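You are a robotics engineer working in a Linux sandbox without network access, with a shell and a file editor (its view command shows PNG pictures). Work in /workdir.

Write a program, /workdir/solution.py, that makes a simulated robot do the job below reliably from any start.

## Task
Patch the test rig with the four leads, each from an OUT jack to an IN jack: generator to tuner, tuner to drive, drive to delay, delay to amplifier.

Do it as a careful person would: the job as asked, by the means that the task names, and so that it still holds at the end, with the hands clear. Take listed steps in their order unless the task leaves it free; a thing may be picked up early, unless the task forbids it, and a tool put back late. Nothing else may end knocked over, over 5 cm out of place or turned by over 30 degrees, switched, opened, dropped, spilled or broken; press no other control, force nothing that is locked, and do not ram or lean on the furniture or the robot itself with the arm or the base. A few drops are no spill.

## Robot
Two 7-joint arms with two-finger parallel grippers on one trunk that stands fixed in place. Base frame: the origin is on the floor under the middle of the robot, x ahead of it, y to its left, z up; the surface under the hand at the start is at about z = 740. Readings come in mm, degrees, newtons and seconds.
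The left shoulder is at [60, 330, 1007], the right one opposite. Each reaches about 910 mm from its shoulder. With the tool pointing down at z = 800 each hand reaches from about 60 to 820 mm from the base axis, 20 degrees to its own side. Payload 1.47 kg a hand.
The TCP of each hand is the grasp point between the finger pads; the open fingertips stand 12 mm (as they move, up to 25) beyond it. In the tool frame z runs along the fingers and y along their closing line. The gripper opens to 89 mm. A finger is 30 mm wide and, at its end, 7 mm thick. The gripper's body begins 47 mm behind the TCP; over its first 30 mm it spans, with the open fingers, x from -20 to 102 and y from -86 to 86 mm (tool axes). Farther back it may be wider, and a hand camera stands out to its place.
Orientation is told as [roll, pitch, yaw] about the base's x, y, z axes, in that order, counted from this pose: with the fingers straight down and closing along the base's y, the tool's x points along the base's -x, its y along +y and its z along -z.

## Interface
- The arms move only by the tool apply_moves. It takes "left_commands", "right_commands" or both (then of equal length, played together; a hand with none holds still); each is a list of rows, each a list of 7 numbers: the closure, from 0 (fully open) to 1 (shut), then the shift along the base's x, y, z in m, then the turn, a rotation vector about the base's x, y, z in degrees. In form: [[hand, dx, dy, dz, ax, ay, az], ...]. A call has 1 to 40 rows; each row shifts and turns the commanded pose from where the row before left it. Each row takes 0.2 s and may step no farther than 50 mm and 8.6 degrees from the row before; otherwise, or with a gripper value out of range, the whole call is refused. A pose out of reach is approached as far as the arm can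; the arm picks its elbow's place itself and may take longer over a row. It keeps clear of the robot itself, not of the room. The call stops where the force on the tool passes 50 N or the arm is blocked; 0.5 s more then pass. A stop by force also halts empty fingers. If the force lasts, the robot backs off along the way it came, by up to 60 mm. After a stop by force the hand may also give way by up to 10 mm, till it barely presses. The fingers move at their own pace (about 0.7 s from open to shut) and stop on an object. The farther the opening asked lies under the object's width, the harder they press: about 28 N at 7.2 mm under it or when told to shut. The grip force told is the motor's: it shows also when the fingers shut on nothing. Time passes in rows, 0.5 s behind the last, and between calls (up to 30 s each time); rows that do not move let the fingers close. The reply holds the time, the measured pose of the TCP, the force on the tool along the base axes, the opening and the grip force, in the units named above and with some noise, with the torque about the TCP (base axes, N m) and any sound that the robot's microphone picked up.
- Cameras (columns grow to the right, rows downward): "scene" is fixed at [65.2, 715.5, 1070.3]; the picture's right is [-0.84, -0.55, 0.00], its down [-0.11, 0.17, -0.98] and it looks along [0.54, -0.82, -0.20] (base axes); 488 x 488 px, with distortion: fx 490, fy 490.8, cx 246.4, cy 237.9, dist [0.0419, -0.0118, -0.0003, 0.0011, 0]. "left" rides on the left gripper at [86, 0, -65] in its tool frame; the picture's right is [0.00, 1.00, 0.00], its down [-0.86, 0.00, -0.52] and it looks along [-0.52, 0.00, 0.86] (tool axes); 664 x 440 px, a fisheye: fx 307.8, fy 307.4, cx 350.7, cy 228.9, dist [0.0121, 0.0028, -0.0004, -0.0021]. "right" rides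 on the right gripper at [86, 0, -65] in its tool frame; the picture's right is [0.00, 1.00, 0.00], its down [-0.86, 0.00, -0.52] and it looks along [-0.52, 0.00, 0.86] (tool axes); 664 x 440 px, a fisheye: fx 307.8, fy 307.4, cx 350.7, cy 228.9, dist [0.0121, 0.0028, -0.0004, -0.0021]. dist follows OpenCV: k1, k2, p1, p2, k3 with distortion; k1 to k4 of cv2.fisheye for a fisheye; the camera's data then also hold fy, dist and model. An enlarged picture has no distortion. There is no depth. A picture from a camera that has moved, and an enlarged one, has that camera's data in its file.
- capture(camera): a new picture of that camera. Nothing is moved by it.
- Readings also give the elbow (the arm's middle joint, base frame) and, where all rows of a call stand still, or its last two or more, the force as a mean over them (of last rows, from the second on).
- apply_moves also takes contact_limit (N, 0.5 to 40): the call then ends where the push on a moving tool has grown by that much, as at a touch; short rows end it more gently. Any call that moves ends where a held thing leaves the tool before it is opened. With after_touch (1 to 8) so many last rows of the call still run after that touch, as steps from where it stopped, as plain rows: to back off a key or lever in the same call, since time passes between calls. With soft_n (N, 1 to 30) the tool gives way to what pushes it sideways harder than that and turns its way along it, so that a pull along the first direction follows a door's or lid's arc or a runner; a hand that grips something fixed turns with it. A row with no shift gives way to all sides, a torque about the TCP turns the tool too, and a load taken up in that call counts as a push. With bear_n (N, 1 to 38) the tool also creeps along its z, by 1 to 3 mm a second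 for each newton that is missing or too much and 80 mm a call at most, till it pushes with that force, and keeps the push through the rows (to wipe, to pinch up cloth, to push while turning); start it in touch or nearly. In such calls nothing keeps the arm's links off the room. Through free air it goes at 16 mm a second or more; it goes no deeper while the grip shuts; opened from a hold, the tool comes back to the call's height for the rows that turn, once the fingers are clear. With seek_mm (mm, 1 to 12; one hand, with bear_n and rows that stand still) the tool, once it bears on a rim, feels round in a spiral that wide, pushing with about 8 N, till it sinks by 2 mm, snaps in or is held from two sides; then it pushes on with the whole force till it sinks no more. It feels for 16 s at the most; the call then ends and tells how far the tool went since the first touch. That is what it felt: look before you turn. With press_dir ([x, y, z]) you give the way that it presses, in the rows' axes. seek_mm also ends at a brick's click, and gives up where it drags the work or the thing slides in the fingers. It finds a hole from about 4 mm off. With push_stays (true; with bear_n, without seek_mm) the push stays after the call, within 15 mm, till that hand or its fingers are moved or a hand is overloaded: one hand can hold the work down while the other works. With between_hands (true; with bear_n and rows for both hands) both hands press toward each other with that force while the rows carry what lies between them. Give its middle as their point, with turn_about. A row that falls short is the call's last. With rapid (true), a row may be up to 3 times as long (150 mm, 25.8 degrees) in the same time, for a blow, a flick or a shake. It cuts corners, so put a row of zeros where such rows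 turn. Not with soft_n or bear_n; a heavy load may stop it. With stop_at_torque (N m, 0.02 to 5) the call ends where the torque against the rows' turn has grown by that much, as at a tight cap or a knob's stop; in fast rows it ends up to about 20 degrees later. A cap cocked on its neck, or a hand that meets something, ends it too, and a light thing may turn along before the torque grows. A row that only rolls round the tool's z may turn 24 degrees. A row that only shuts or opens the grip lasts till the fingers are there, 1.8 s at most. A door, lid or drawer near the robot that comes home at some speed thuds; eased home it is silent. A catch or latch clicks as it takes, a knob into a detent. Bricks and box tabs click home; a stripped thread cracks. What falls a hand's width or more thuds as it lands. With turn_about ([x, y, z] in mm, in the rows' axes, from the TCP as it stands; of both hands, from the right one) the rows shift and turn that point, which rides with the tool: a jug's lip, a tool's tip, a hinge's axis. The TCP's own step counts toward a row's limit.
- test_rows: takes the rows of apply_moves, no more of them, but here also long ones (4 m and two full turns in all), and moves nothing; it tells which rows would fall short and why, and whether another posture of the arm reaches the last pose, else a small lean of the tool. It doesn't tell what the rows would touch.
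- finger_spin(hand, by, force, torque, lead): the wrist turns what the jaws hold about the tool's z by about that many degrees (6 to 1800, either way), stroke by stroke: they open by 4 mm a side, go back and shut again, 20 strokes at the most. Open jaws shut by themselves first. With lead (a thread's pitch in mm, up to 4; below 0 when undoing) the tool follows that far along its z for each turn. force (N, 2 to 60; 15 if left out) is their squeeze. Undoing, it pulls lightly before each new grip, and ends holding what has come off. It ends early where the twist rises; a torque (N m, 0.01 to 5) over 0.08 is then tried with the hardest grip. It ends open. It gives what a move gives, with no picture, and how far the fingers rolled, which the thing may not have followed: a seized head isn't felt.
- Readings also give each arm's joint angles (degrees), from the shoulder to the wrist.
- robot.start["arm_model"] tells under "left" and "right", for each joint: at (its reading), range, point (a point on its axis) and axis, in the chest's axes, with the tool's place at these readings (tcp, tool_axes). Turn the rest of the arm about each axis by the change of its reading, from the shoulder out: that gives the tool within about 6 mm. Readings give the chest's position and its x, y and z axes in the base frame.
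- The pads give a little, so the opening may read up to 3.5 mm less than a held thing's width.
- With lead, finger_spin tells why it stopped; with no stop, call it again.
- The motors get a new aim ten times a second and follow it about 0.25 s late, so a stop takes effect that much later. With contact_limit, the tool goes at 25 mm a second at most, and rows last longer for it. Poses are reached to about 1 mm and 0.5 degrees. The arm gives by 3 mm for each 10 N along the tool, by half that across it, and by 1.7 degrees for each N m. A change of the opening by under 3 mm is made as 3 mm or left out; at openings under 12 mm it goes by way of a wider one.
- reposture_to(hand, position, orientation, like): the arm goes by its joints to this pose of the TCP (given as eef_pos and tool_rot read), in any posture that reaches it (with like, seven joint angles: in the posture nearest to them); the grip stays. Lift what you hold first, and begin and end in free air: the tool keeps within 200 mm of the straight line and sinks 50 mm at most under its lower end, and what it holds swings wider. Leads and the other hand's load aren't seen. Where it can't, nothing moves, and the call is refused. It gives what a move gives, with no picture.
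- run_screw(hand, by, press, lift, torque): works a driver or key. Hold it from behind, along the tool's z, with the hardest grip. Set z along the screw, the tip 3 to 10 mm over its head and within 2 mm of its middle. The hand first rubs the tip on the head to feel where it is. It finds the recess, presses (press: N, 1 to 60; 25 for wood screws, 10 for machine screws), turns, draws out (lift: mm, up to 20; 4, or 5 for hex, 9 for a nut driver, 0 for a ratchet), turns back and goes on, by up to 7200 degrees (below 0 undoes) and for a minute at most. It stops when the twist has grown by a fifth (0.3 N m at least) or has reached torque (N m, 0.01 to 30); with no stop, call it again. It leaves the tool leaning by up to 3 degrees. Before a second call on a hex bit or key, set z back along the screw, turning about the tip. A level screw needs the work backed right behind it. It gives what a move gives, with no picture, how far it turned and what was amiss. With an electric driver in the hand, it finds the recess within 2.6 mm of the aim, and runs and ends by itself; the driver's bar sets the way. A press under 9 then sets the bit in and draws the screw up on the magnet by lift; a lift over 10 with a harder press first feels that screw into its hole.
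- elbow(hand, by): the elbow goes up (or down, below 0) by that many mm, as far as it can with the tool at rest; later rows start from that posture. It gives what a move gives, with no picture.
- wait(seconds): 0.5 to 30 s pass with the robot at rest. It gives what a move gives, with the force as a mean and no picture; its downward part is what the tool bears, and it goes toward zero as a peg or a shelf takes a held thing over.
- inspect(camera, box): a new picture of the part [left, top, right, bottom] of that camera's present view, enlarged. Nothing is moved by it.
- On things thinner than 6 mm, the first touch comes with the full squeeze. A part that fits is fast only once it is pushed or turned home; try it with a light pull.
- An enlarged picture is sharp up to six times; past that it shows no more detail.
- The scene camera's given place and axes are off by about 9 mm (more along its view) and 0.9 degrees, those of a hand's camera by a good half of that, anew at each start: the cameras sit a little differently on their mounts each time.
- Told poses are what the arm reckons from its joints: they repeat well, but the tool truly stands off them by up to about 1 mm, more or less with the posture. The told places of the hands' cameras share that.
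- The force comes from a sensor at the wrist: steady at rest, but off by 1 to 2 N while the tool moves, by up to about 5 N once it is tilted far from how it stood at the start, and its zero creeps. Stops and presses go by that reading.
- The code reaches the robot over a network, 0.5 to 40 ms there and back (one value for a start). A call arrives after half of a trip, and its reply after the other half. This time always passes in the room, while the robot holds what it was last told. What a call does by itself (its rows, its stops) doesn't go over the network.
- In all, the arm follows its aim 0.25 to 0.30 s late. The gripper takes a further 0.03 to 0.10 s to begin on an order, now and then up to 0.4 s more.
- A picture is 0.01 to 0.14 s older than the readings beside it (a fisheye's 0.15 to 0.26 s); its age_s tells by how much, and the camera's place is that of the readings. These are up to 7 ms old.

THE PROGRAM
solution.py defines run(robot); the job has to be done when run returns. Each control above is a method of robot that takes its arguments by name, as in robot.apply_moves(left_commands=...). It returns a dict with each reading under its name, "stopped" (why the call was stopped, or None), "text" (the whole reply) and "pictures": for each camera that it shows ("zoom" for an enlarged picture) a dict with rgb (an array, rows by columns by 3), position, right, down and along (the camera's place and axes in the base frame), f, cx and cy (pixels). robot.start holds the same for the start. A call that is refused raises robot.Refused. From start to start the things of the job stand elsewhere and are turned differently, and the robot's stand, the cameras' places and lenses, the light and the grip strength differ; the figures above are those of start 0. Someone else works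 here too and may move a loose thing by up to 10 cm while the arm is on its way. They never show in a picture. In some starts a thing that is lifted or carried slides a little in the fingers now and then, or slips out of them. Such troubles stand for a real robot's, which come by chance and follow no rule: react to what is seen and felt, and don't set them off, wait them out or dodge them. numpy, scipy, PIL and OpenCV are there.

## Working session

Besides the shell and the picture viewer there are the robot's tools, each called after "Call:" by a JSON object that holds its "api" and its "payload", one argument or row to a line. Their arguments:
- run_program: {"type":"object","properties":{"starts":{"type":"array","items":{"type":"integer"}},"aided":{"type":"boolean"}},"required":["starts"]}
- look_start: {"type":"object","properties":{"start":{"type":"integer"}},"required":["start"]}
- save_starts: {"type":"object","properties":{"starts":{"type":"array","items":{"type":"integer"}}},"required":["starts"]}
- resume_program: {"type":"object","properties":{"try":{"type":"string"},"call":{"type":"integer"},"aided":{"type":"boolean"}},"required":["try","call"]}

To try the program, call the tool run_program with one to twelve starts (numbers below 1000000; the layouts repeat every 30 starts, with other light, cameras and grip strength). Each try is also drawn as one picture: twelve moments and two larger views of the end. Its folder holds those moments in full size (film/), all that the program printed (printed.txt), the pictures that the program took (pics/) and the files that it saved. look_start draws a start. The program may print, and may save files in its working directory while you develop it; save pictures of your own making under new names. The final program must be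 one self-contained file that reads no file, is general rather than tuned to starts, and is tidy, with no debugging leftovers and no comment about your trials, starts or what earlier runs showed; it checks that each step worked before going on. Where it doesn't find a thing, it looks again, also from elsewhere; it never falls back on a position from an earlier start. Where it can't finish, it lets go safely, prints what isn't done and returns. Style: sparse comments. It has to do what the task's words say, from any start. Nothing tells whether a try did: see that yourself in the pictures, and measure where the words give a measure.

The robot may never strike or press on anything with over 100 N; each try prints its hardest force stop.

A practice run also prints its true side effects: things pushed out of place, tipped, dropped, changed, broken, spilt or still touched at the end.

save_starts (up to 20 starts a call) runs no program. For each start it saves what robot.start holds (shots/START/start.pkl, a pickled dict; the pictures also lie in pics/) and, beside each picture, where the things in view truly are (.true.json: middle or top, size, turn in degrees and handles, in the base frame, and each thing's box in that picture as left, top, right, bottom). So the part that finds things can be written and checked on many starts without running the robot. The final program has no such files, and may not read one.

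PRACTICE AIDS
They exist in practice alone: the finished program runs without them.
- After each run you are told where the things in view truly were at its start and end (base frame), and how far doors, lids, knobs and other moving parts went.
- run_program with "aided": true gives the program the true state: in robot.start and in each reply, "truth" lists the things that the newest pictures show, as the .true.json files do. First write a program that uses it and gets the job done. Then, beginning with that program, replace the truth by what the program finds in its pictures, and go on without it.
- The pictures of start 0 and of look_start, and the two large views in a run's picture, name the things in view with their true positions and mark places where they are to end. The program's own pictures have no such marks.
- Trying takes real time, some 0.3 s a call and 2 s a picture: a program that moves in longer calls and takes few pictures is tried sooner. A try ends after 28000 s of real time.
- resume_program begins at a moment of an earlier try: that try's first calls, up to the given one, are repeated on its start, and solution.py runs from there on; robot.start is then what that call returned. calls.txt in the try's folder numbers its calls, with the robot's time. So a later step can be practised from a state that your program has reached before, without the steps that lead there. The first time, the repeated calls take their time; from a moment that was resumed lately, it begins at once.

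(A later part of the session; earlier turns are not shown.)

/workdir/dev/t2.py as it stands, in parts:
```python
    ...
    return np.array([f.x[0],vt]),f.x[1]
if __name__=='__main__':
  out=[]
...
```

Call:
{"api": "run_program", "payload": {
  "starts": [0,5,12],
  "aided": true
}}

```text
start 0: the program ran to its end; ended at 326 s after 230 calls; force stops 0; side effects: none; picture: runs/011_start0/film.png
truly, at the start (base frame, mm): red patch lead middle [519.0, 227.0, 743.0]; red plug middle [640.0, 202.0, 747.0], turned -118.0 degrees; red plug middle [607.0, 140.0, 747.0], turned -118.0 degrees; yellow patch lead middle [485.0, 40.0, 743.0]; yellow plug middle [604.0, 74.0, 747.0], turned -90.0 degrees; yellow plug middle [604.0, 4.0, 747.0], turned -90.0 degrees; green patch lead middle [515.0, -131.0, 743.0]; green plug middle [625.0, -75.0, 747.0], turned -80.0 degrees; green plug middle [637.0, -144.0, 747.0], turned -79.0 degrees; purple patch lead middle [484.0, -276.0, 743.0]; purple plug middle [583.0, -203.0, 747.0], turned -70.0 degrees; purple plug middle [608.0, -268.0, 747.0], turned -70.0 degrees; cedar brace middle [520.0, 341.0, 745.0], turned 0.0 degrees; cedar brace middle [520.0, 383.0, 745.0], turned 0.0 degrees
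truly, at the end (base frame, mm): red patch lead middle [585.0, 121.0, 769.0]; red plug middle [692.0, 220.0, 788.0], turned -90.0 degrees; red plug middle [692.0, 22.0, 788.0], turned -90.0 degrees; yellow patch lead middle [580.0, 55.0, 765.0]; yellow plug middle [692.0, 130.0, 788.0], turned -90.0 degrees; yellow plug middle [692.0, -18.0, 788.0], turned -90.0 degrees; green patch lead middle [515.0, -129.0, 743.0]; green plug middle [625.0, -75.0, 747.0], turned -80.0 degrees; green plug middle [637.0, -136.0, 747.0], turned -77.0 degrees; purple patch lead middle [554.0, -210.0, 755.0]; purple plug middle [641.0, -151.0, 747.0], turned -76.0 degrees; purple plug middle [689.0, -208.0, 788.0], turned -90.0 degrees; cedar brace middle [520.0, 341.0, 745.0], turned 0.0 degrees; cedar brace middle [520.0, 383.0, 745.0], turned 0.0 degrees; finger brace middle [520.0, 425.0, 746.0], turned 0.0 degrees; cedar brace middle [600.0, 341.0, 745.0], turned 0.0 degrees
 on the tool changed by as muc']
[161] left shut [597.6  75.2 768.6] [  0.  -10.2  27.3] F [-0.1 -0.5 -0.1] w 13.7 []
hole [-0.   1.1  0.2] [(array([646., 130., 788.]), 1.0, 89), (array([692., -18., 788.]), 0.0, 90)] tip [683.9 129.4 788.4]
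[169] left enter False [ 6.6 -0.8  0.1] [652.  130.7 810.3] [ 0.  -9.6 -0.2] F [-0.3 -3.1 -0.7] w 13.7 []
[170] left seek [30.8 -0.8 -0.2] [676.1 129.2 809.9] [ 2.3 -9.7  0.1] F [-1.6 -1.8  0.5] w 13.7 ['the left tool went since the first touch: [12.6, -1.2, -0.5]', 'heard: snap', 'stopped in row 5 (left hand): it sank and bears again, or is held from']
after [(array([692., 130., 788.]), 1.0, 90), (array([692., -18., 788.]), 0.0, 90)]
== red Jack(name='tuner IN', y=np.float64(22.239582020245663), colour=None) [607. 140. 747.] -28.0 90
[184] left down True [595.2 147.  768. ] [ -0.2 -10.5 -28.1] F [ 0.5 -0.2  1.6] w 30.0 ['stopped in row 12 (left hand): the force on the tool changed by as muc']
[186] left shut [593.7 147.2 767.6] [ -0.1 -10.2 -28.1] F [-0.3 -1.   0.6] w 14.0 []
hole [ 0.  -0.1  0.3] [(array([639., 195., 747.]), 31.0, 90), (array([646.,  22., 788.]), 0.0, 90)] tip [684.1  22.  788.1]
[194] left enter False [7.2 0.3 0. ] [653.2  22.3 808.6] [  0.1 -10.4   0. ] F [ 0.2  0.3 -0.6] w 14.0 []
[195] left seek [30.7 -0.1 -1.6] [677.6  22.8 809.2] [-0.1 -8.  -0.8] F [ 0.9 -0.8 -1.1] w 14.0 ['the left tool went since the first touch: [19.3, 0.9, 1.0]', 'heard: snap', 'stopped in row 5 (left hand): it sank and bears again, or is held from']
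after [(array([639., 195., 747.]), 35.0, 90), (array([692.,  23., 788.]), -1.0, 90)]
== red Jack(name='generator OUT', y=np.float64(219.2608219784243), colour=None) [639. 195. 747.] 35.0 90
[209] left down True [626.1 186.4 767.3] [ -0.1 -10.1  34.7] F [ 0.3 -0.3  0.1] w 29.6 ['stopped in row 12 (left hand): the force on the tool changed by as muc']
[211] left shut [626.1 186.4 768.4] [ -0.1 -10.1  34.6] F [ 0.1 -0.5 -0.1] w 13.7 []
hole [-0.  1.  0.] [(array([646., 219., 788.]), 1.0, 90), (array([692.,  23., 788.]), -1.0, 90)] tip [683.6 219.1 788.1]
[219] left enter False [7.3 0.  0.2] [652.8 220.3 809.7] [ 0.3 -9.8 -0.2] F [ 0.3 -0.3 -0.5] w 13.7 []
[220] left seek [31.1 -0.  -0.4] [676.9 220.4 809.7] [ 0.2 -9.2 -0.3] F [ 0.3 -1.1 -0.6] w 13.7 ['the left tool went since the first touch: [18.2, 0.1, -0.1]', 'heard: snap', 'stopped in row 5 (left hand): it sank and bears again, or is held from']
after [(array([692., 220., 788.]), 0.0, 89), (array([692.,  22., 788.]), 0.0, 90)]

start 5: the program crashed; ended at 77 s after 65 calls; force stops 0; side effects: none; picture: runs/011_start5/film.png
truly, at the start (base frame, mm): red patch lead middle [492.0, 247.0, 743.0]; red plug middle [615.0, 245.0, 747.0], turned -107.0 degrees; red plug middle [594.0, 178.0, 747.0], turned -107.0 degrees; yellow patch lead middle [477.0, -39.0, 743.0]; yellow plug middle [539.0, 60.0, 747.0], turned -53.0 degrees; yellow plug middle [602.0, 7.0, 747.0], turned -55.0 degrees; green patch lead middle [491.0, -68.0, 746.0]; green plug middle [624.0, -103.0, 747.0], turned -112.0 degrees; green plug middle [570.0, -132.0, 747.0], turned -106.0 degrees; purple patch lead middle [506.0, -264.0, 743.0]; purple plug middle [625.0, -235.0, 747.0], turned -93.0 degrees; purple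 plug middle [622.0, -305.0, 747.0], turned -93.0 degrees; cedar brace middle [600.0, 341.0, 745.0], turned 0.0 degrees; cedar brace middle [520.0, 341.0, 745.0], turned 0.0 degrees; cedar brace middle [600.0, 383.0, 745.0], turned 0.0 degrees; cedar brace middle [520.0, 383.0, 745.0], turned 0.0 degrees
truly, at the end (base frame, mm): red patch lead middle [492.0, 247.0, 743.0]; red plug middle [615.0, 245.0, 747.0], turned -107.0 degrees; red plug middle [594.0, 178.0, 747.0], turned -107.0 degrees; yellow patch lead middle [477.0, -39.0, 743.0]; yellow plug middle [539.0, 60.0, 747.0], turned -53.0 degrees; yellow plug middle [602.0, 7.0, 747.0], turned -55.0 degrees; green patch lead middle [491.0, -68.0, 746.0]; green plug middle [624.0, -103.0, 747.0], turned -112.0 degrees; green plug middle [570.0, -132.0, 747.0], turned -106.0 degrees; purple patch lead middle [568.0, -191.0, 756.0]; purple plug middle [655.0, -229.0, 747.0], turned -132.0 degrees; purple plug middle [692.0, -208.0, 788.0], turned -89.0 degrees; cedar brace middle [520.0, 341.0, 745.0], turned 0.0 degrees; cedar brace middle [520.0, 383.0, 745.0], turned 0.0 degrees; finger brace middle [520.0, 425.0, 746.0], turned 0.0 degrees; cedar brace middle [600.0, 341.0, 745.0], turned 0.0 degrees
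.1  -3. ] F [0.3 0.6 0.3] w 30.5 ['stopped in row 12 (right hand): the force on the tool changed by as mu']
[41] right shut [ 606.8 -303.8  769.2] [  0.  -10.1  -3. ] F [ 0.2  0.1 -0.2] w 13.9 []
hole [ 0.  -1.2  1.2] [(array([ 626., -230.,  747.]), -30.0, 90), (array([ 646., -205.,  787.]), 0.0, 90)] tip [ 684.3 -204.5  787.4]
[49] right enter False [ 7.3 -1.4  0.4] [ 653.3 -206.   812. ] [-0.1 -9.9 -0.4] F [ 0.2 -2.1 -0.8] w 13.9 []
[50] right seek [33.9 -1.5 10.2] [ 676.7 -206.8  811.8] [  1.  -20.4  -0.3] F [-3.1 -2.2  2.3] w 13.9 ['the right tool went since the first touch: [18.1, -0.7, 0.2]', 'heard: snap', 'stopped in row 5 (right hand): it sank and bears again, or is held fro']
after [(array([ 648., -228.,  747.]), -43.0, 90), (array([ 692., -208.,  788.]), 0.0, 90)]
== purple Jack(name='delay OUT', y=np.float64(-122.30729332684646), colour=None) [ 648. -228.  747.] -43.0 90
SETBACK the right hand did not get to [ 637. -217.  787.]
[63] right [ 643.6 -211.2  798.9] [  1.8 -10.7 -42.9] F [ 7.2  7.3 14.5] w 31.9 []
Traceback (most recent call last):
  File "solution.py", line 495, in run
    h.move(G-20.7*z+[0,0,20],ang)
    ~~~~~~^^^^^^^^^^^^^^^^^^^^^^^
  File "solution.py", line 177, in move
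    self.follow([(np.array(place, float), angles)], step)
    ~~~~~~~~~~~^^^^^^^^^^^^^^^^^^^^^^^^^^^^^^^^^^^^^^^^^^
  File "solution.py", line 174, in follow
    raise Setback(f"the {self.name} hand did not get to {np.round(place)}")
<run_path>.Setback: the right hand did not get to [ 637. -217.  787.]

During handling of the above exception, another exception occurred:

Traceback (most recent call last):
  File "solution.py", line 512, in run
    print('SETBACK',e); say(h); h.set_opening(30); h.rise(900)
                                                   ~~~~~~^^^^^
  File "solution.py", line 209, in rise
    self.move([*self.position[:2], height], step=30)
    ~~~~~~~~~^^^^^^^^^^^^^^^^^^^^^^^^^^^^^^^^^^^^^^^
  File "solution.py", line 177, in move
    self.follow([(np.array(place, float), angles)], step)
    ~~~~~~~~~~~^^^^^^^^^^^^^^^^^^^^^^^^^^^^^^^^^^^^^^^^^^
  File "solution.py", line 174, in follow
    raise Setback(f"the {self.name} hand did not get to {np.round(place)}")
<run_path>.Setback: the right hand did not get to [ 644. -211.  900.]

start 12: the program crashed; ended at 75 s after 65 calls; force stops 0; side effects: none; picture: runs/011_start12/film.png
truly, at the start (base frame, mm): red patch lead middle [391.0, 101.0, 743.0]; red plug middle [511.0, 129.0, 747.0], turned -93.0 degrees; red plug middle [507.0, 60.0, 747.0], turned -93.0 degrees; yellow patch lead middle [517.0, 111.0, 745.0]; yellow plug middle [638.0, 128.0, 747.0], turned -97.0 degrees; yellow plug middle [630.0, 58.0, 747.0], turned -97.0 degrees; green patch lead middle [522.0, -72.0, 743.0]; green plug middle [642.0, -42.0, 747.0], turned -92.0 degrees; green plug middle [639.0, -112.0, 747.0], turned -92.0 degrees; purple patch lead middle [451.0, -174.0, 743.0]; purple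 plug middle [569.0, -211.0, 747.0], turned -124.0 degrees; purple plug middle [530.0, -269.0, 747.0], turned -124.0 degrees; cedar brace middle [520.0, 341.0, 745.0], turned 0.0 degrees; cedar brace middle [520.0, 383.0, 745.0], turned 0.0 degrees; cedar brace middle [600.0, 341.0, 745.0], turned 0.0 degrees; cedar brace middle [600.0, 383.0, 745.0], turned 0.0 degrees
truly, at the end (base frame, mm): red patch lead middle [391.0, 101.0, 743.0]; red plug middle [511.0, 129.0, 747.0], turned -93.0 degrees; red plug middle [507.0, 60.0, 747.0], turned -93.0 degrees; yellow patch lead middle [517.0, 111.0, 745.0]; yellow plug middle [638.0, 128.0, 747.0], turned -97.0 degrees; yellow plug middle [630.0, 58.0, 747.0], turned -97.0 degrees; green patch lead middle [522.0, -72.0, 743.0]; green plug middle [642.0, -42.0, 747.0], turned -92.0 degrees; green plug middle [639.0, -112.0, 747.0], turned -92.0 degrees; purple patch lead middle [560.0, -197.0, 751.0]; purple plug middle [651.0, -184.0, 747.0], turned -106.0 degrees; purple plug middle [692.0, -208.0, 788.0], turned -90.0 degrees; cedar brace middle [520.0, 341.0, 745.0], turned 0.0 degrees; cedar brace middle [520.0, 383.0, 745.0], turned 0.0 degrees; finger brace middle [520.0, 425.0, 746.0], turned 0.0 degrees; cedar brace middle [600.0, 341.0, 745.0], turned 0.0 degrees
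3.8] F [ 0.1 -0.1  0.4] w 30.1 ['stopped in row 12 (right hand): the force on the tool changed by as mu']
[41] right shut [ 516.8 -261.2  767.8] [ -0.1 -10.1 -33.9] F [-0.1 -0.1  0.3] w 14.1 []
hole [-0.   0.2  0.1] [(array([ 617., -198.,  747.]), -19.0, 90), (array([ 647., -210.,  788.]), 0.0, 90)] tip [ 685.  -208.7  787.5]
[49] right enter False [ 6.7  1.7 -0.4] [ 653.7 -208.   808.4] [  0.2 -10.    0.3] F [-0.6  2.5 -0.1] w 14.1 []
[50] right seek [32.2  1.6  9.7] [ 676.4 -208.   808.9] [  1.1 -20.   -0.3] F [-2.8  1.2  1.5] w 14.1 ['the right tool went since the first touch: [17.1, 0.0, 0.2]', 'heard: snap', 'stopped in row 5 (right hand): it sank and bears again, or is held fro']
after [(array([ 647., -185.,  747.]), -16.0, 90), (array([ 692., -208.,  788.]), 0.0, 90)]
== purple Jack(name='delay OUT', y=np.float64(-126.45066865837866), colour=None) [ 647. -185.  747.] -16.0 90
SETBACK the right hand did not get to [ 632. -181.  787.]
[63] right [ 636.1 -179.7  800.2] [ -0.2 -11.6 -16.5] F [-3.1 -1.1 17.1] w 30.4 []
Traceback (most recent call last):
  File "solution.py", line 495, in run
    h.move(G-20.7*z+[0,0,20],ang)
    ~~~~~~^^^^^^^^^^^^^^^^^^^^^^^
  File "solution.py", line 177, in move
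    self.follow([(np.array(place, float), angles)], step)
    ~~~~~~~~~~~^^^^^^^^^^^^^^^^^^^^^^^^^^^^^^^^^^^^^^^^^^
  File "solution.py", line 174, in follow
    raise Setback(f"the {self.name} hand did not get to {np.round(place)}")
<run_path>.Setback: the right hand did not get to [ 632. -181.  787.]

During handling of the above exception, another exception occurred:

Traceback (most recent call last):
  File "solution.py", line 512, in run
    print('SETBACK',e); say(h); h.set_opening(30); h.rise(900)
                                                   ~~~~~~^^^^^
  File "solution.py", line 209, in rise
    self.move([*self.position[:2], height], step=30)
    ~~~~~~~~~^^^^^^^^^^^^^^^^^^^^^^^^^^^^^^^^^^^^^^^
  File "solution.py", line 177, in move
    self.follow([(np.array(place, float), angles)], step)
    ~~~~~~~~~~~^^^^^^^^^^^^^^^^^^^^^^^^^^^^^^^^^^^^^^^^^^
  File "solution.py", line 174, in follow
    raise Setback(f"the {self.name} hand did not get to {np.round(place)}")
<run_path>.Setback: the right hand did not get to [ 636. -180.  900.]
```

```bash
cd /workdir; cut -c1-230 runs/011_start0/printed.txt | head -34; cat > dev/lg.py <<'E'
import pickle, cv2, numpy as np, sys
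def load(run):
    d=pickle.load(open(f'/workdir/runs/{run}/log.pkl','rb'))
    for e in d['log']: e['pic']['rgb']=cv2.imdecode(e['png'],1)
    return d
def mont(ims,cols,h,out='/workdir/dev/v.png',labels=None):
    o=[]
    for i,im in enumerate(ims):
        s=h/im.shape[0]; im=cv2.resize(np.ascontiguousarray(im[:,:,::-1]),(int(im.shape[1]*s),h),interpolation=cv2.INTER_AREA if s<1 else cv2.INTER_CUBIC)
        if labels: cv2.putText(im,str(labels[i]),(3,14),0,0.5,(0,255,255),1)
        o.append(im)
    rows=[np.hstack(o[i:i+cols]) for i in range(0,len(o),cols)]; W=max(r.shape[1] for r in rows)
    cv2.imwrite(out,np.vstack([np.pad(r,((0,0),(0,W-r.shape[1]),(0,0))) for r in rows]))
if __name__=='__main__':
    # lg.py run tags cols h [slice]
    d=load(sys.argv[1]); E=[e for e in d['log'] if e['tag'] in sys.argv[2].split(',')]
    if len(sys.argv)>5: E=eval('E['+sys.argv[5]+']')
    mont([e['pic']['rgb'] for e in E],int(sys.argv[3]),int(sys.argv[4]),labels=[f"{e['n']} {e['tag']}" for e in E])
E
python3 dev/lg.py 011_start0 top,end 3 400 "1::2"
```

```text
[[Jack(name='generator OUT', y=np.float64(219.2608219784243), colour=None), Jack(name='tuner IN', y=np.float64(22.239582020245663), colour=None)], [Jack(name='tuner OUT', y=np.float64(-17.696630231417252), colour=None), Jack(name=
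== purple Jack(name='amplifier IN', y=np.float64(-207.64219022824193), colour=None) [ 608. -268.  747.] 20.0 90
[39] right down True [ 593.7 -273.5  767.1] [ 0.2 -9.6 20.2] F [-0.6  0.5  0.3] w 30.0 ['stopped in row 12 (right hand): the force on the tool changed by as mu']
[41] right shut [ 593.6 -273.7  768.2] [ 0.2 -9.7 20.2] F [-0.7  0.4  0.1] w 14.0 []
hole [-0.   0.7 -0.5] [(array([ 602., -187.,  747.]), -2.0, 90), (array([ 648., -207.,  787.]), 0.0, 91)] tip [ 687.  -207.6  787.9]
[49] right enter False [ 6.6 -0.5 -0.6] [ 654.6 -207.5  807.7] [ 0.1 -9.7 -0.2] F [-1.3 -1.6  0.5] w 14.0 []
[50] right seek [27.6 -0.9 11.4] [ 673.1 -209.   811.6] [  3.4 -18.1  -0.8] F [-4.4 -2.  -0.5] w 13.7 ['the right tool went since the first touch: [15.9, -1.6, 3.6]', 'stopped in row 5 (right hand): it sank and bears again, or is 
after [(array([ 627., -165.,  747.]), 6.0, 90), (array([ 689., -208.,  788.]), 0.0, 91)]
== purple Jack(name='delay OUT', y=np.float64(-125.673997424066), colour=None) [ 627. -165.  747.] 6.0 90
[64] right down True [ 612.2 -166.6  778.8] [ -0.4 -10.    6. ] F [-0.7  0.5  0.9] w 30.0 ['stopped in row 7 (right hand): the force on the tool changed by as muc']
[66] right shut [ 612.1 -166.5  779.9] [ -0.4 -10.    6. ] F [-0.1  0.2  0.9] w 0.0 []
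SETBACK the right hand did not get to [ 602. -168.  850.]
[68] right [ 606.5 -167.3  819.3] [ -0.4 -10.    6. ] F [-0.1  0.5  0.2] w 0.0 ['stopped in row 3 (right hand): the held thing left the tool; the comma']
== green Jack(name='delay IN', y=np.float64(-85.58316898328191), colour=None) [ 638. -144.  747.] 10.0 90
[81] right down True [ 622.7 -146.5  780.3] [  0.  -10.    9.9] F [-0.7  0.3  0.7] w 30.4 ['stopped in row 7 (right hand): the force on the tool changed by as muc']
[83] right shut [ 622.8 -146.7  780.6] [  0.1 -10.    9.9] F [-0.5  0.3  0.3] w 0.0 []
hole None [(array([625., -75., 747.]), 10.0, 90), (array([ 637., -138.,  747.]), 12.0, 90)] tip [686.2 -86.1 787.5]
[91] right enter False [ 6.2 -0.5  0.2] [654.4 -85.9 821.7] [ 0.1 -9.7 -0.3] F [-0.2  0.6  0.1] w 0.0 []
[92] right seek [33.   2.2  0. ] [681.4 -84.  821.9] [ 0.8 -9.3  0. ] F [-6.8  1.4 -3.1] w 0.0 ['the right tool went since the first touch: [0.0, 1.5, 0.4]']
after [(array([625., -75., 747.]), 10.0, 90), (array([ 637., -138.,  747.]), 12.0, 90)]
== green Jack(name='drive OUT', y=np.float64(89.55730143966727), colour=None) [ 637. -138.  747.] 12.0 90
[107] left down True [ 621.6 -142.2  780.5] [  0.  -10.   11.7] F [-0.3 -0.5  0.7] w 30.0 ['stopped in row 7 (left hand): the force on the tool changed by as much']
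[109] left shut [ 620.9 -140.7  780.7] [  0.1 -10.1  11.7] F [ 0.2 -0.4 -0.5] w 0.0 []
hole None [(array([625., -75., 747.]), 10.0, 90), (array([ 637., -136.,  747.]), 13.0, 90)] tip [684.   89.6 788.2]
[117] left enter False [ 6.3 -0.1 -0.6] [651.1  89.9 820.9] [ -0.2 -10.1   0.2] F [ 0.1 -0.1 -0.1] w 0.0 []
[118] left seek [36.1 -0.8  1.9] [681.4  88.5 824.3] [ 0.1 -9.2  0.7] F [-8.8  8.5 -0.3] w 0.0 ['the left tool went since the first touch: [0.2, -0.8, 3.5]']
SETBACK the left hand did not get to [667.  88. 904.]
[120] left [669.6  81.  908.9] [ -0.5 -10.1  -0.1] F [-0.1 -0.1 -0.6] w 28.1 []
== yellow Jack(name='tuner OUT', y=np.float64(-17.696630231417252), colour=None) [604.   4. 747.] 0.0 90
[133] right down True [588.4   4.6 767.4] [  0.  -10.1   0. ] F [-0.4  0.6  0.5] w 30.0 ['stopped in row 12 (right hand): the force on the tool changed by as mu']
[135] right shut [588.3   4.8 767.6] [  0.1 -10.1   0. ] F [-0.6  0.9  1. ] w 14.0 []
hole [-0.   0.9  0.2] [(array([606.,  75., 747.]), 12.0, 90), (array([648., -17., 786.]), 0.0, 89)] tip [686.7 -18.2 787.5]
[143] right enter True [-0.9 -0.  -0.6] [647.1 -16.  808.4] [ 0.3 -9.5 -0.1] F [-1.1  0.2  0. ] w 14.0 ['stopped in row 6 (right hand): the force on the tool changed by as muc']
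[144] right seek [29.8 -1.7 -1.1] [679.1 -18.  811. ] [-0.4 -6.2  0.7] F [-1.4  0.3  0.2] w 14.0 ['the right tool went since the first touch: [31.7, -2.4, 3.1]', 'heard: snap', 'stopped in row 5 (right hand): it sank and bears aga
```

View /workdir/dev/v.png

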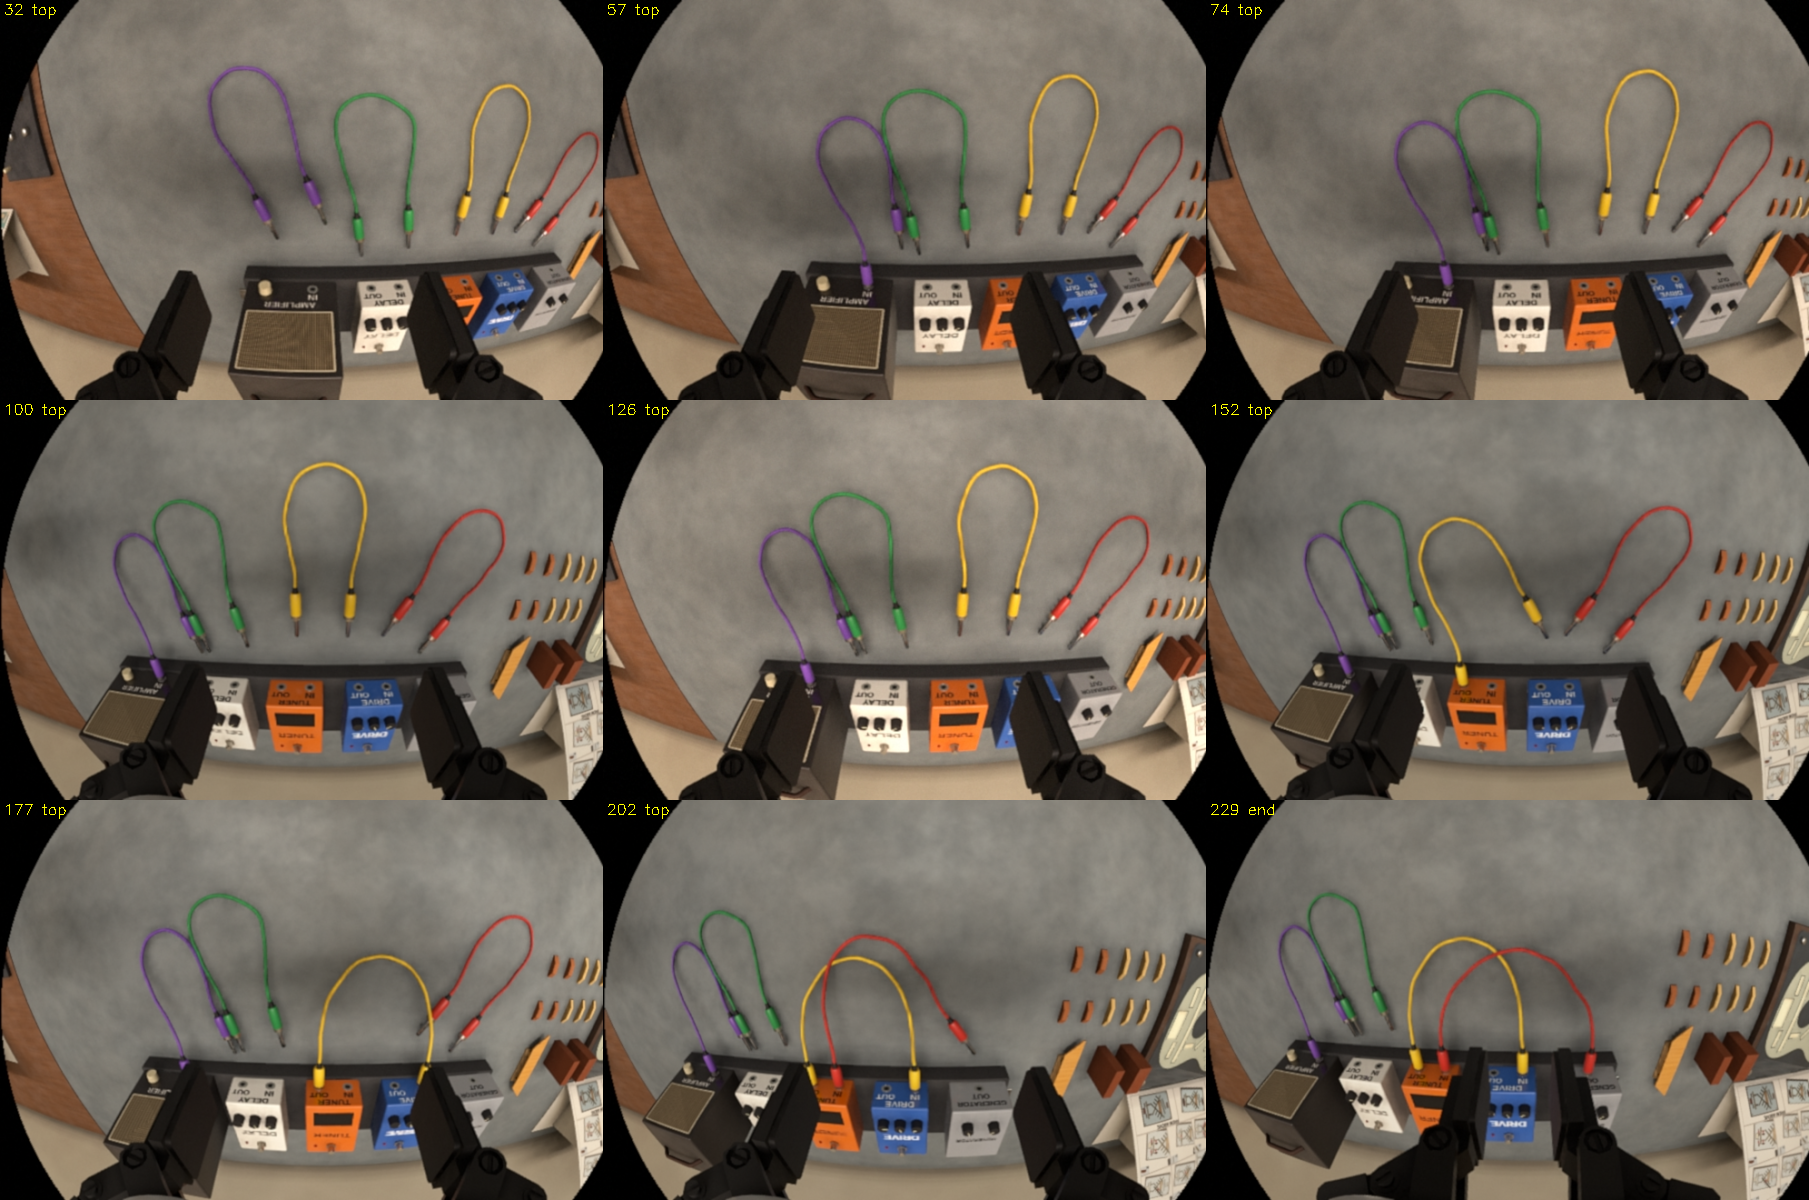

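```bash
cd /workdir
python3 - <<'E'
import sys; sys.path.insert(0,'dev')
from lg import *
ims=[];lab=[]
for run,ns in (('011_start0',None),('011_start5',None),('011_start12',None)):
    d=load(run); E=[e for e in d['log'] if e['tag'] in('shut','pre','after')]
    if run=='011_start0': E=[e for e in E if e['n']<55 or e['n']>130]
    for e in E: ims.append(e['pic']['rgb']); lab.append(f"{run[4:]} {e['n']} {e['tag']}")
mont(ims[:18],6,330,labels=lab)
E
```

```text
(no output)
```

View /workdir/dev/v.png

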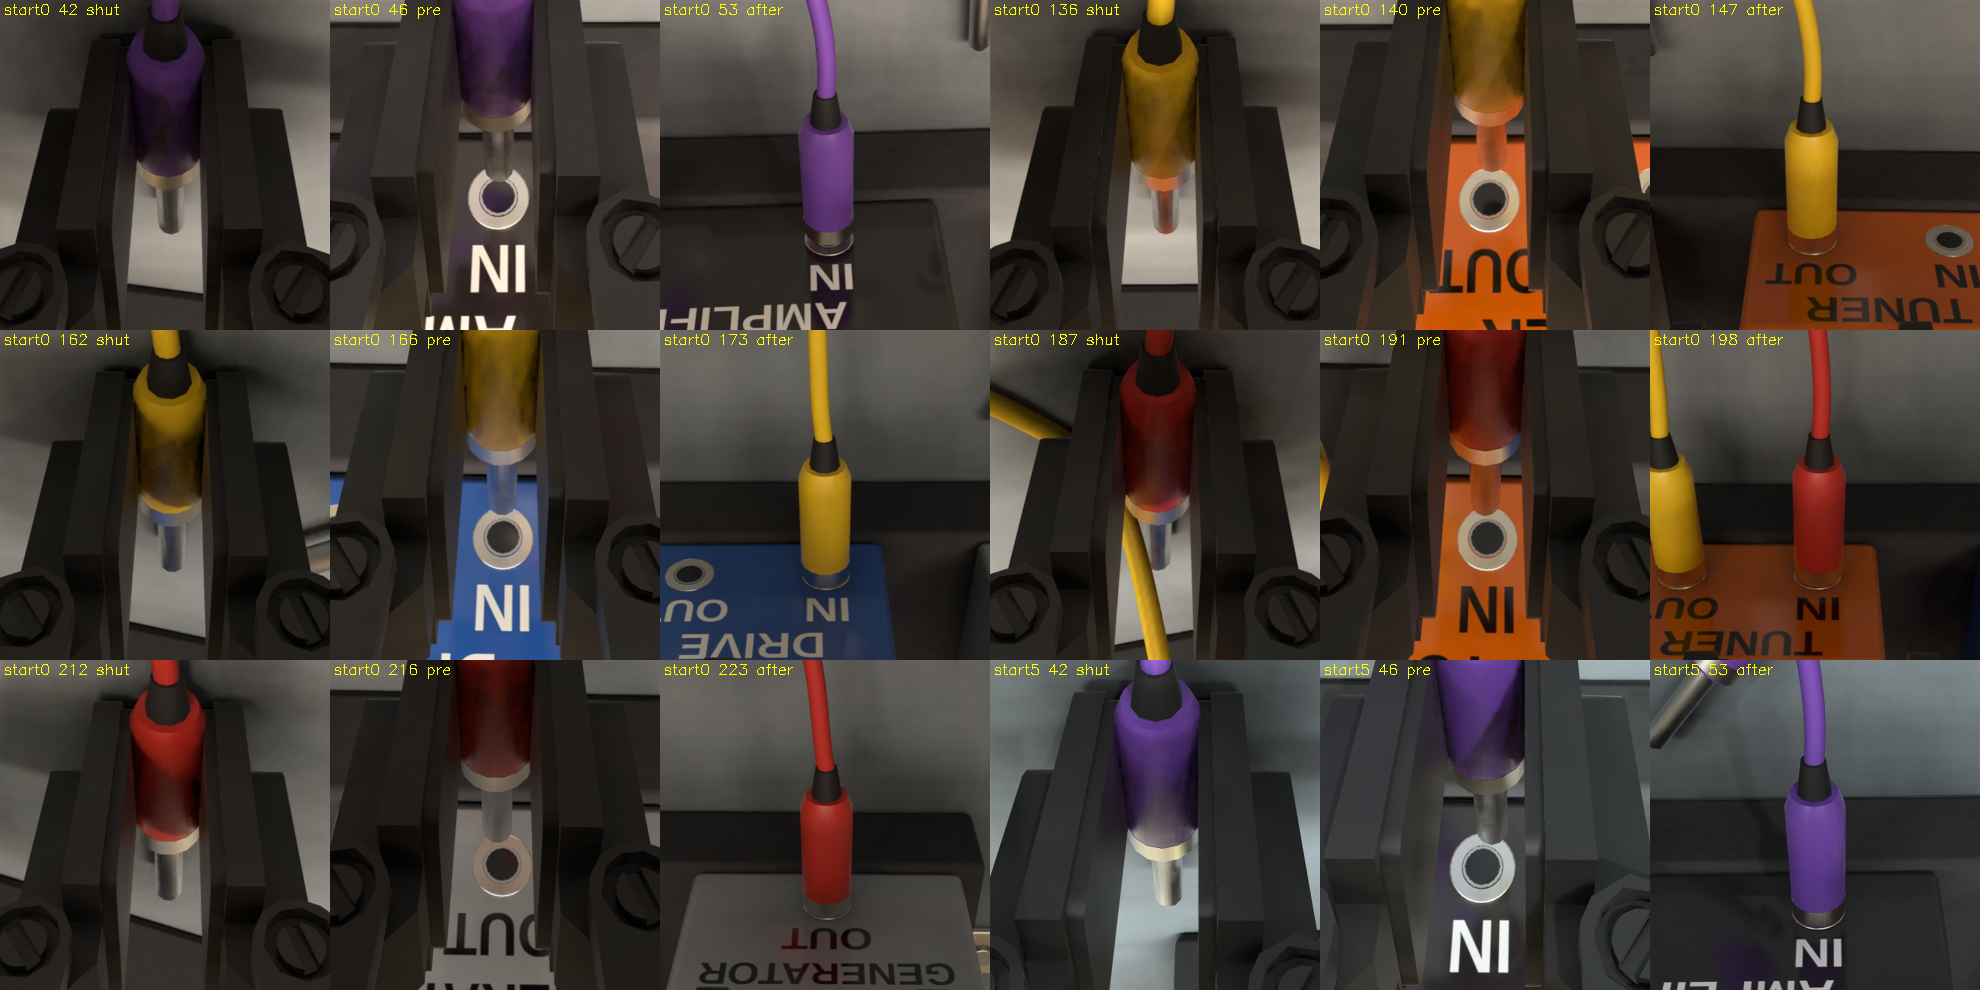

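```bash
cd /workdir && cat src/a_core.py
```

```text
"""Patches the test rig: generator > tuner > drive > delay > amplifier."""
import itertools
from dataclasses import dataclass

import cv2
import numpy as np
from scipy import ndimage
from scipy.optimize import least_squares
from scipy.spatial.transform import Rotation

CHAIN = ("generator", "tuner", "drive", "delay", "amplifier")
UP = np.array([0.0, 0.0, 1.0])
BENCH = 740.0

# Sizes in mm. Places on a plug are counted from its middle toward its tip.
JACK_HEIGHT, JACK_PITCH, HOLE_RADIUS = 48.0, 40.0, 3.5
PLUG_RADIUS, PLUG_TIP, PLUG_SHOULDER, PLUG_TAIL = 7.0, 38.0, 8.0, -37.0
GRASP_AT = -12.0

# The gripper and its camera, in the tool frame.
TOOL_DOWN = np.diag([-1.0, 1.0, -1.0])
FULL_OPENING, FINGER_HALF_WIDTH, FINGER_LENGTH = 89.0, 15.0, 25.2
FINGER_CORNER = np.array([15.0, 51.8, 10.5])
CAMERA_PLACE = np.array([86.0, 0.0, -65.0])
CAMERA_AXES = np.array([[0.0, -0.8557, -0.5175], [1.0, 0.0, 0.0], [0.0, -0.5175, 0.8557]])
PITCH = -10.0


class Setback(Exception):
    """A step did not work; it can be tried again."""


def unit(v):
    return v / np.linalg.norm(v, axis=-1, keepdims=True)


def heading(yaw, rise=0.0):
    a, b = np.radians([yaw, rise])
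    return np.array([np.cos(a) * np.cos(b), np.sin(a) * np.cos(b), np.sin(b)])


def wrap(angle):
    return (angle + 180.0) % 360.0 - 180.0


def tool_axes(angles):
    return Rotation.from_euler("xyz", angles, degrees=True).as_matrix() @ TOOL_DOWN


def disc(radius):
    span = np.arange(-int(radius), int(radius) + 1)
    return (np.hypot(span[:, None], span[None]) <= radius).astype(np.uint8)


class View:
    """A picture with its camera. The mount is the camera's true shift and turn on the hand."""

    def __init__(self, picture, mount=None):
        self.picture = picture
        self.rgb = picture.get("rgb")
        self.f = np.array([picture["f"], picture.get("fy", picture["f"])])
        self.centre = np.array([picture["cx"], picture["cy"]])
        self.fisheye = picture["dist"] if picture.get("model") == "fisheye" else None
        self.position = np.array(picture["position"], float)
        self.axes = np.stack([picture["right"], picture["down"], picture["along"]], 1)
        if mount is not None:
            self.position = self.position + self.axes @ mount[:3]
            self.axes = self.axes @ Rotation.from_rotvec(mount[3:], degrees=True).as_matrix()

    def _bend(self, angle):
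        return np.polyval([*self.fisheye[::-1], 1.0], angle ** 2)

    def project(self, points):
        local = (np.asarray(points, float) - self.position) @ self.axes
        if self.fisheye is None:
            scale = 1.0 / np.maximum(local[..., 2], 1e-3)
        else:
            radius = np.hypot(local[..., 0], local[..., 1]) + 1e-9
            angle = np.arctan2(radius, local[..., 2])
            scale = angle * self._bend(angle) / radius
        return local[..., :2] * scale[..., None] * self.f + self.centre

    def ray(self, pixels):
        flat = (np.asarray(pixels, float) - self.centre) / self.f
        depth = np.ones(flat.shape[:-1])
        if self.fisheye is not None:
            angle = radius = np.linalg.norm(flat, axis=-1) + 1e-9
            for _ in range(6):
                angle = radius / self._bend(angle)
            depth = radius / np.tan(angle)
        return unit(np.concatenate([flat, depth[..., None]], -1) @ self.axes.T)

    def hit(self, pixels, point, normal):
        ray = self.ray(pixels)
        return self.position + ray * ((point - self.position) @ normal / (ray @ normal))[..., None]

    def shows(self, points):
        pixels = self.project(points)
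        return np.all((pixels >= 1) & (pixels <= np.array(self.rgb.shape[1::-1]) - 2), -1)

    def sample(self, image, points):
        """The image's values at a two-dimensional array of points."""
        pixels = self.project(points).astype(np.float32)
        return cv2.remap(image, pixels, None, cv2.INTER_LINEAR, borderMode=cv2.BORDER_REPLICATE)

    def mm_per_pixel(self, point):
        return np.linalg.norm(point - self.position) / self.f[0]


class Hand:
    def __init__(self, robot, name):
        self.robot, self.name = robot, name
        self.side = 1 if name == "left" else -1
        self.reply = robot.start
        self.lens = robot.start["pictures"][name]
        self.opening = FULL_OPENING
        self.mount = np.zeros(6)
        self.rig = None

    def reading(self, what):
        return np.array(self.reply[f"{self.name}_{what}"], float)

    @property
    def position(self):
        return self.reading("eef_pos")

    @property
    def angles(self):
        roll, pitch, yaw = self.reading("tool_rot")
        return np.array([roll, pitch, self.unwound(yaw)])

    @property
    def axes(self):
        return tool_axes(self.angles)

    @property
    def width(self):
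        return float(self.reading("grip_width"))

    def unwound(self, yaw):
        """The wrist turns far one way and little the other; this is the yaw within its range."""
        return wrap(yaw - 105 * self.side) + 105 * self.side

    def rows(self, path, step=45.0):
        closure = 1.0 - self.opening / FULL_OPENING
        rows, place, angles = [], self.position, self.angles
        for goal, goal_angles in path:
            goal_angles = angles if goal_angles is None else np.array(goal_angles, float)
            count = int(max(np.linalg.norm(goal - place) / step, np.abs(goal_angles - angles).sum() / 8)) + 1
            frames = [tool_axes(a) for a in np.linspace(angles, goal_angles, count + 1)]
            for before, after in zip(frames, frames[1:]):
                turn = Rotation.from_matrix(after @ before.T).as_rotvec(degrees=True)
                rows.append([closure, *((goal - place) / count / 1000).tolist(), *turn.tolist()])
            place, angles = np.array(goal, float), goal_angles
        return rows

    def still(self, count):
        return [[1.0 - self.opening / FULL_OPENING] + [0.0] * 6] * count

    def play(self, rows, **options):
        """Plays the rows; tells whether they ran to their end."""
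        for first in range(0, len(rows), 40):
            self.reply = self.robot.apply_moves(**{f"{self.name}_commands": rows[first:first + 40]}, **options)
            if self.reply["stopped"]:
                return False
        return True

    def follow(self, path, step=45.0):
        """Goes through poses (place, angles or None) in free air."""
        done = self.play(self.rows(path, step) + self.still(2))
        place, angles = path[-1]
        turned = 0.0 if angles is None else np.abs(self.angles - angles).max()
        if not done or np.linalg.norm(self.position - place) > 8 or turned > 5:
            raise Setback(f"the {self.name} hand did not get to {np.round(place)}")

    def move(self, place, angles=None, step=45.0):
        self.follow([(np.array(place, float), angles)], step)

    def feel(self, place, limit, step=1.5):
        """Moves slowly toward the place; tells whether it touched something."""
        return not self.play(self.rows([(place, None)], step), contact_limit=limit)

    def reaches(self, path):
        rows = self.rows(path, 400.0)
        merged = [[rows[0][0], *np.sum(rows[i:i + 3], 0)[1:].tolist()] for i in range(0, len(rows), 3)]
        rows = rows if len(rows) <= 40 else merged[:40]
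        return "fall short" not in self.robot.test_rows(**{f"{self.name}_commands": rows})["text"]

    def set_opening(self, opening):
        self.opening = opening
        self.play(self.still(4))

    def nominal_picture(self, place, axes):
        right, down, along = (axes @ CAMERA_AXES).T
        return dict(self.lens, position=place + axes @ CAMERA_PLACE, right=right, down=down, along=along)

    def look(self):
        return View(self.robot.capture(camera=self.name)["pictures"][self.name], self.mount)

    def zoom(self, point, half):
        """An enlarged picture round the point; half is half its width in pixels of the plain picture."""
        pixel = View(self.nominal_picture(self.position, self.axes), self.mount).project(point)
        u, v = np.clip(pixel, half, np.array(self.lens["rgb"].shape[1::-1]) - 1 - half).astype(int).tolist()
        reply = self.robot.inspect(camera=self.name, box=[u - half, v - half, u + half, v + half])
        return View(reply["pictures"]["zoom"], self.mount)

    def rise(self, height):
        if self.position[2] < height - 5:
            self.move([*self.position[:2], height], step=30)

    def park(self):
        place = np.array([420.0, 310.0 * self.side, BENCH + 260])
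        if np.linalg.norm(self.position - place) > 15:
            self.rise(BENCH + 150)
            self.move(place, (0, 0, 0))
```

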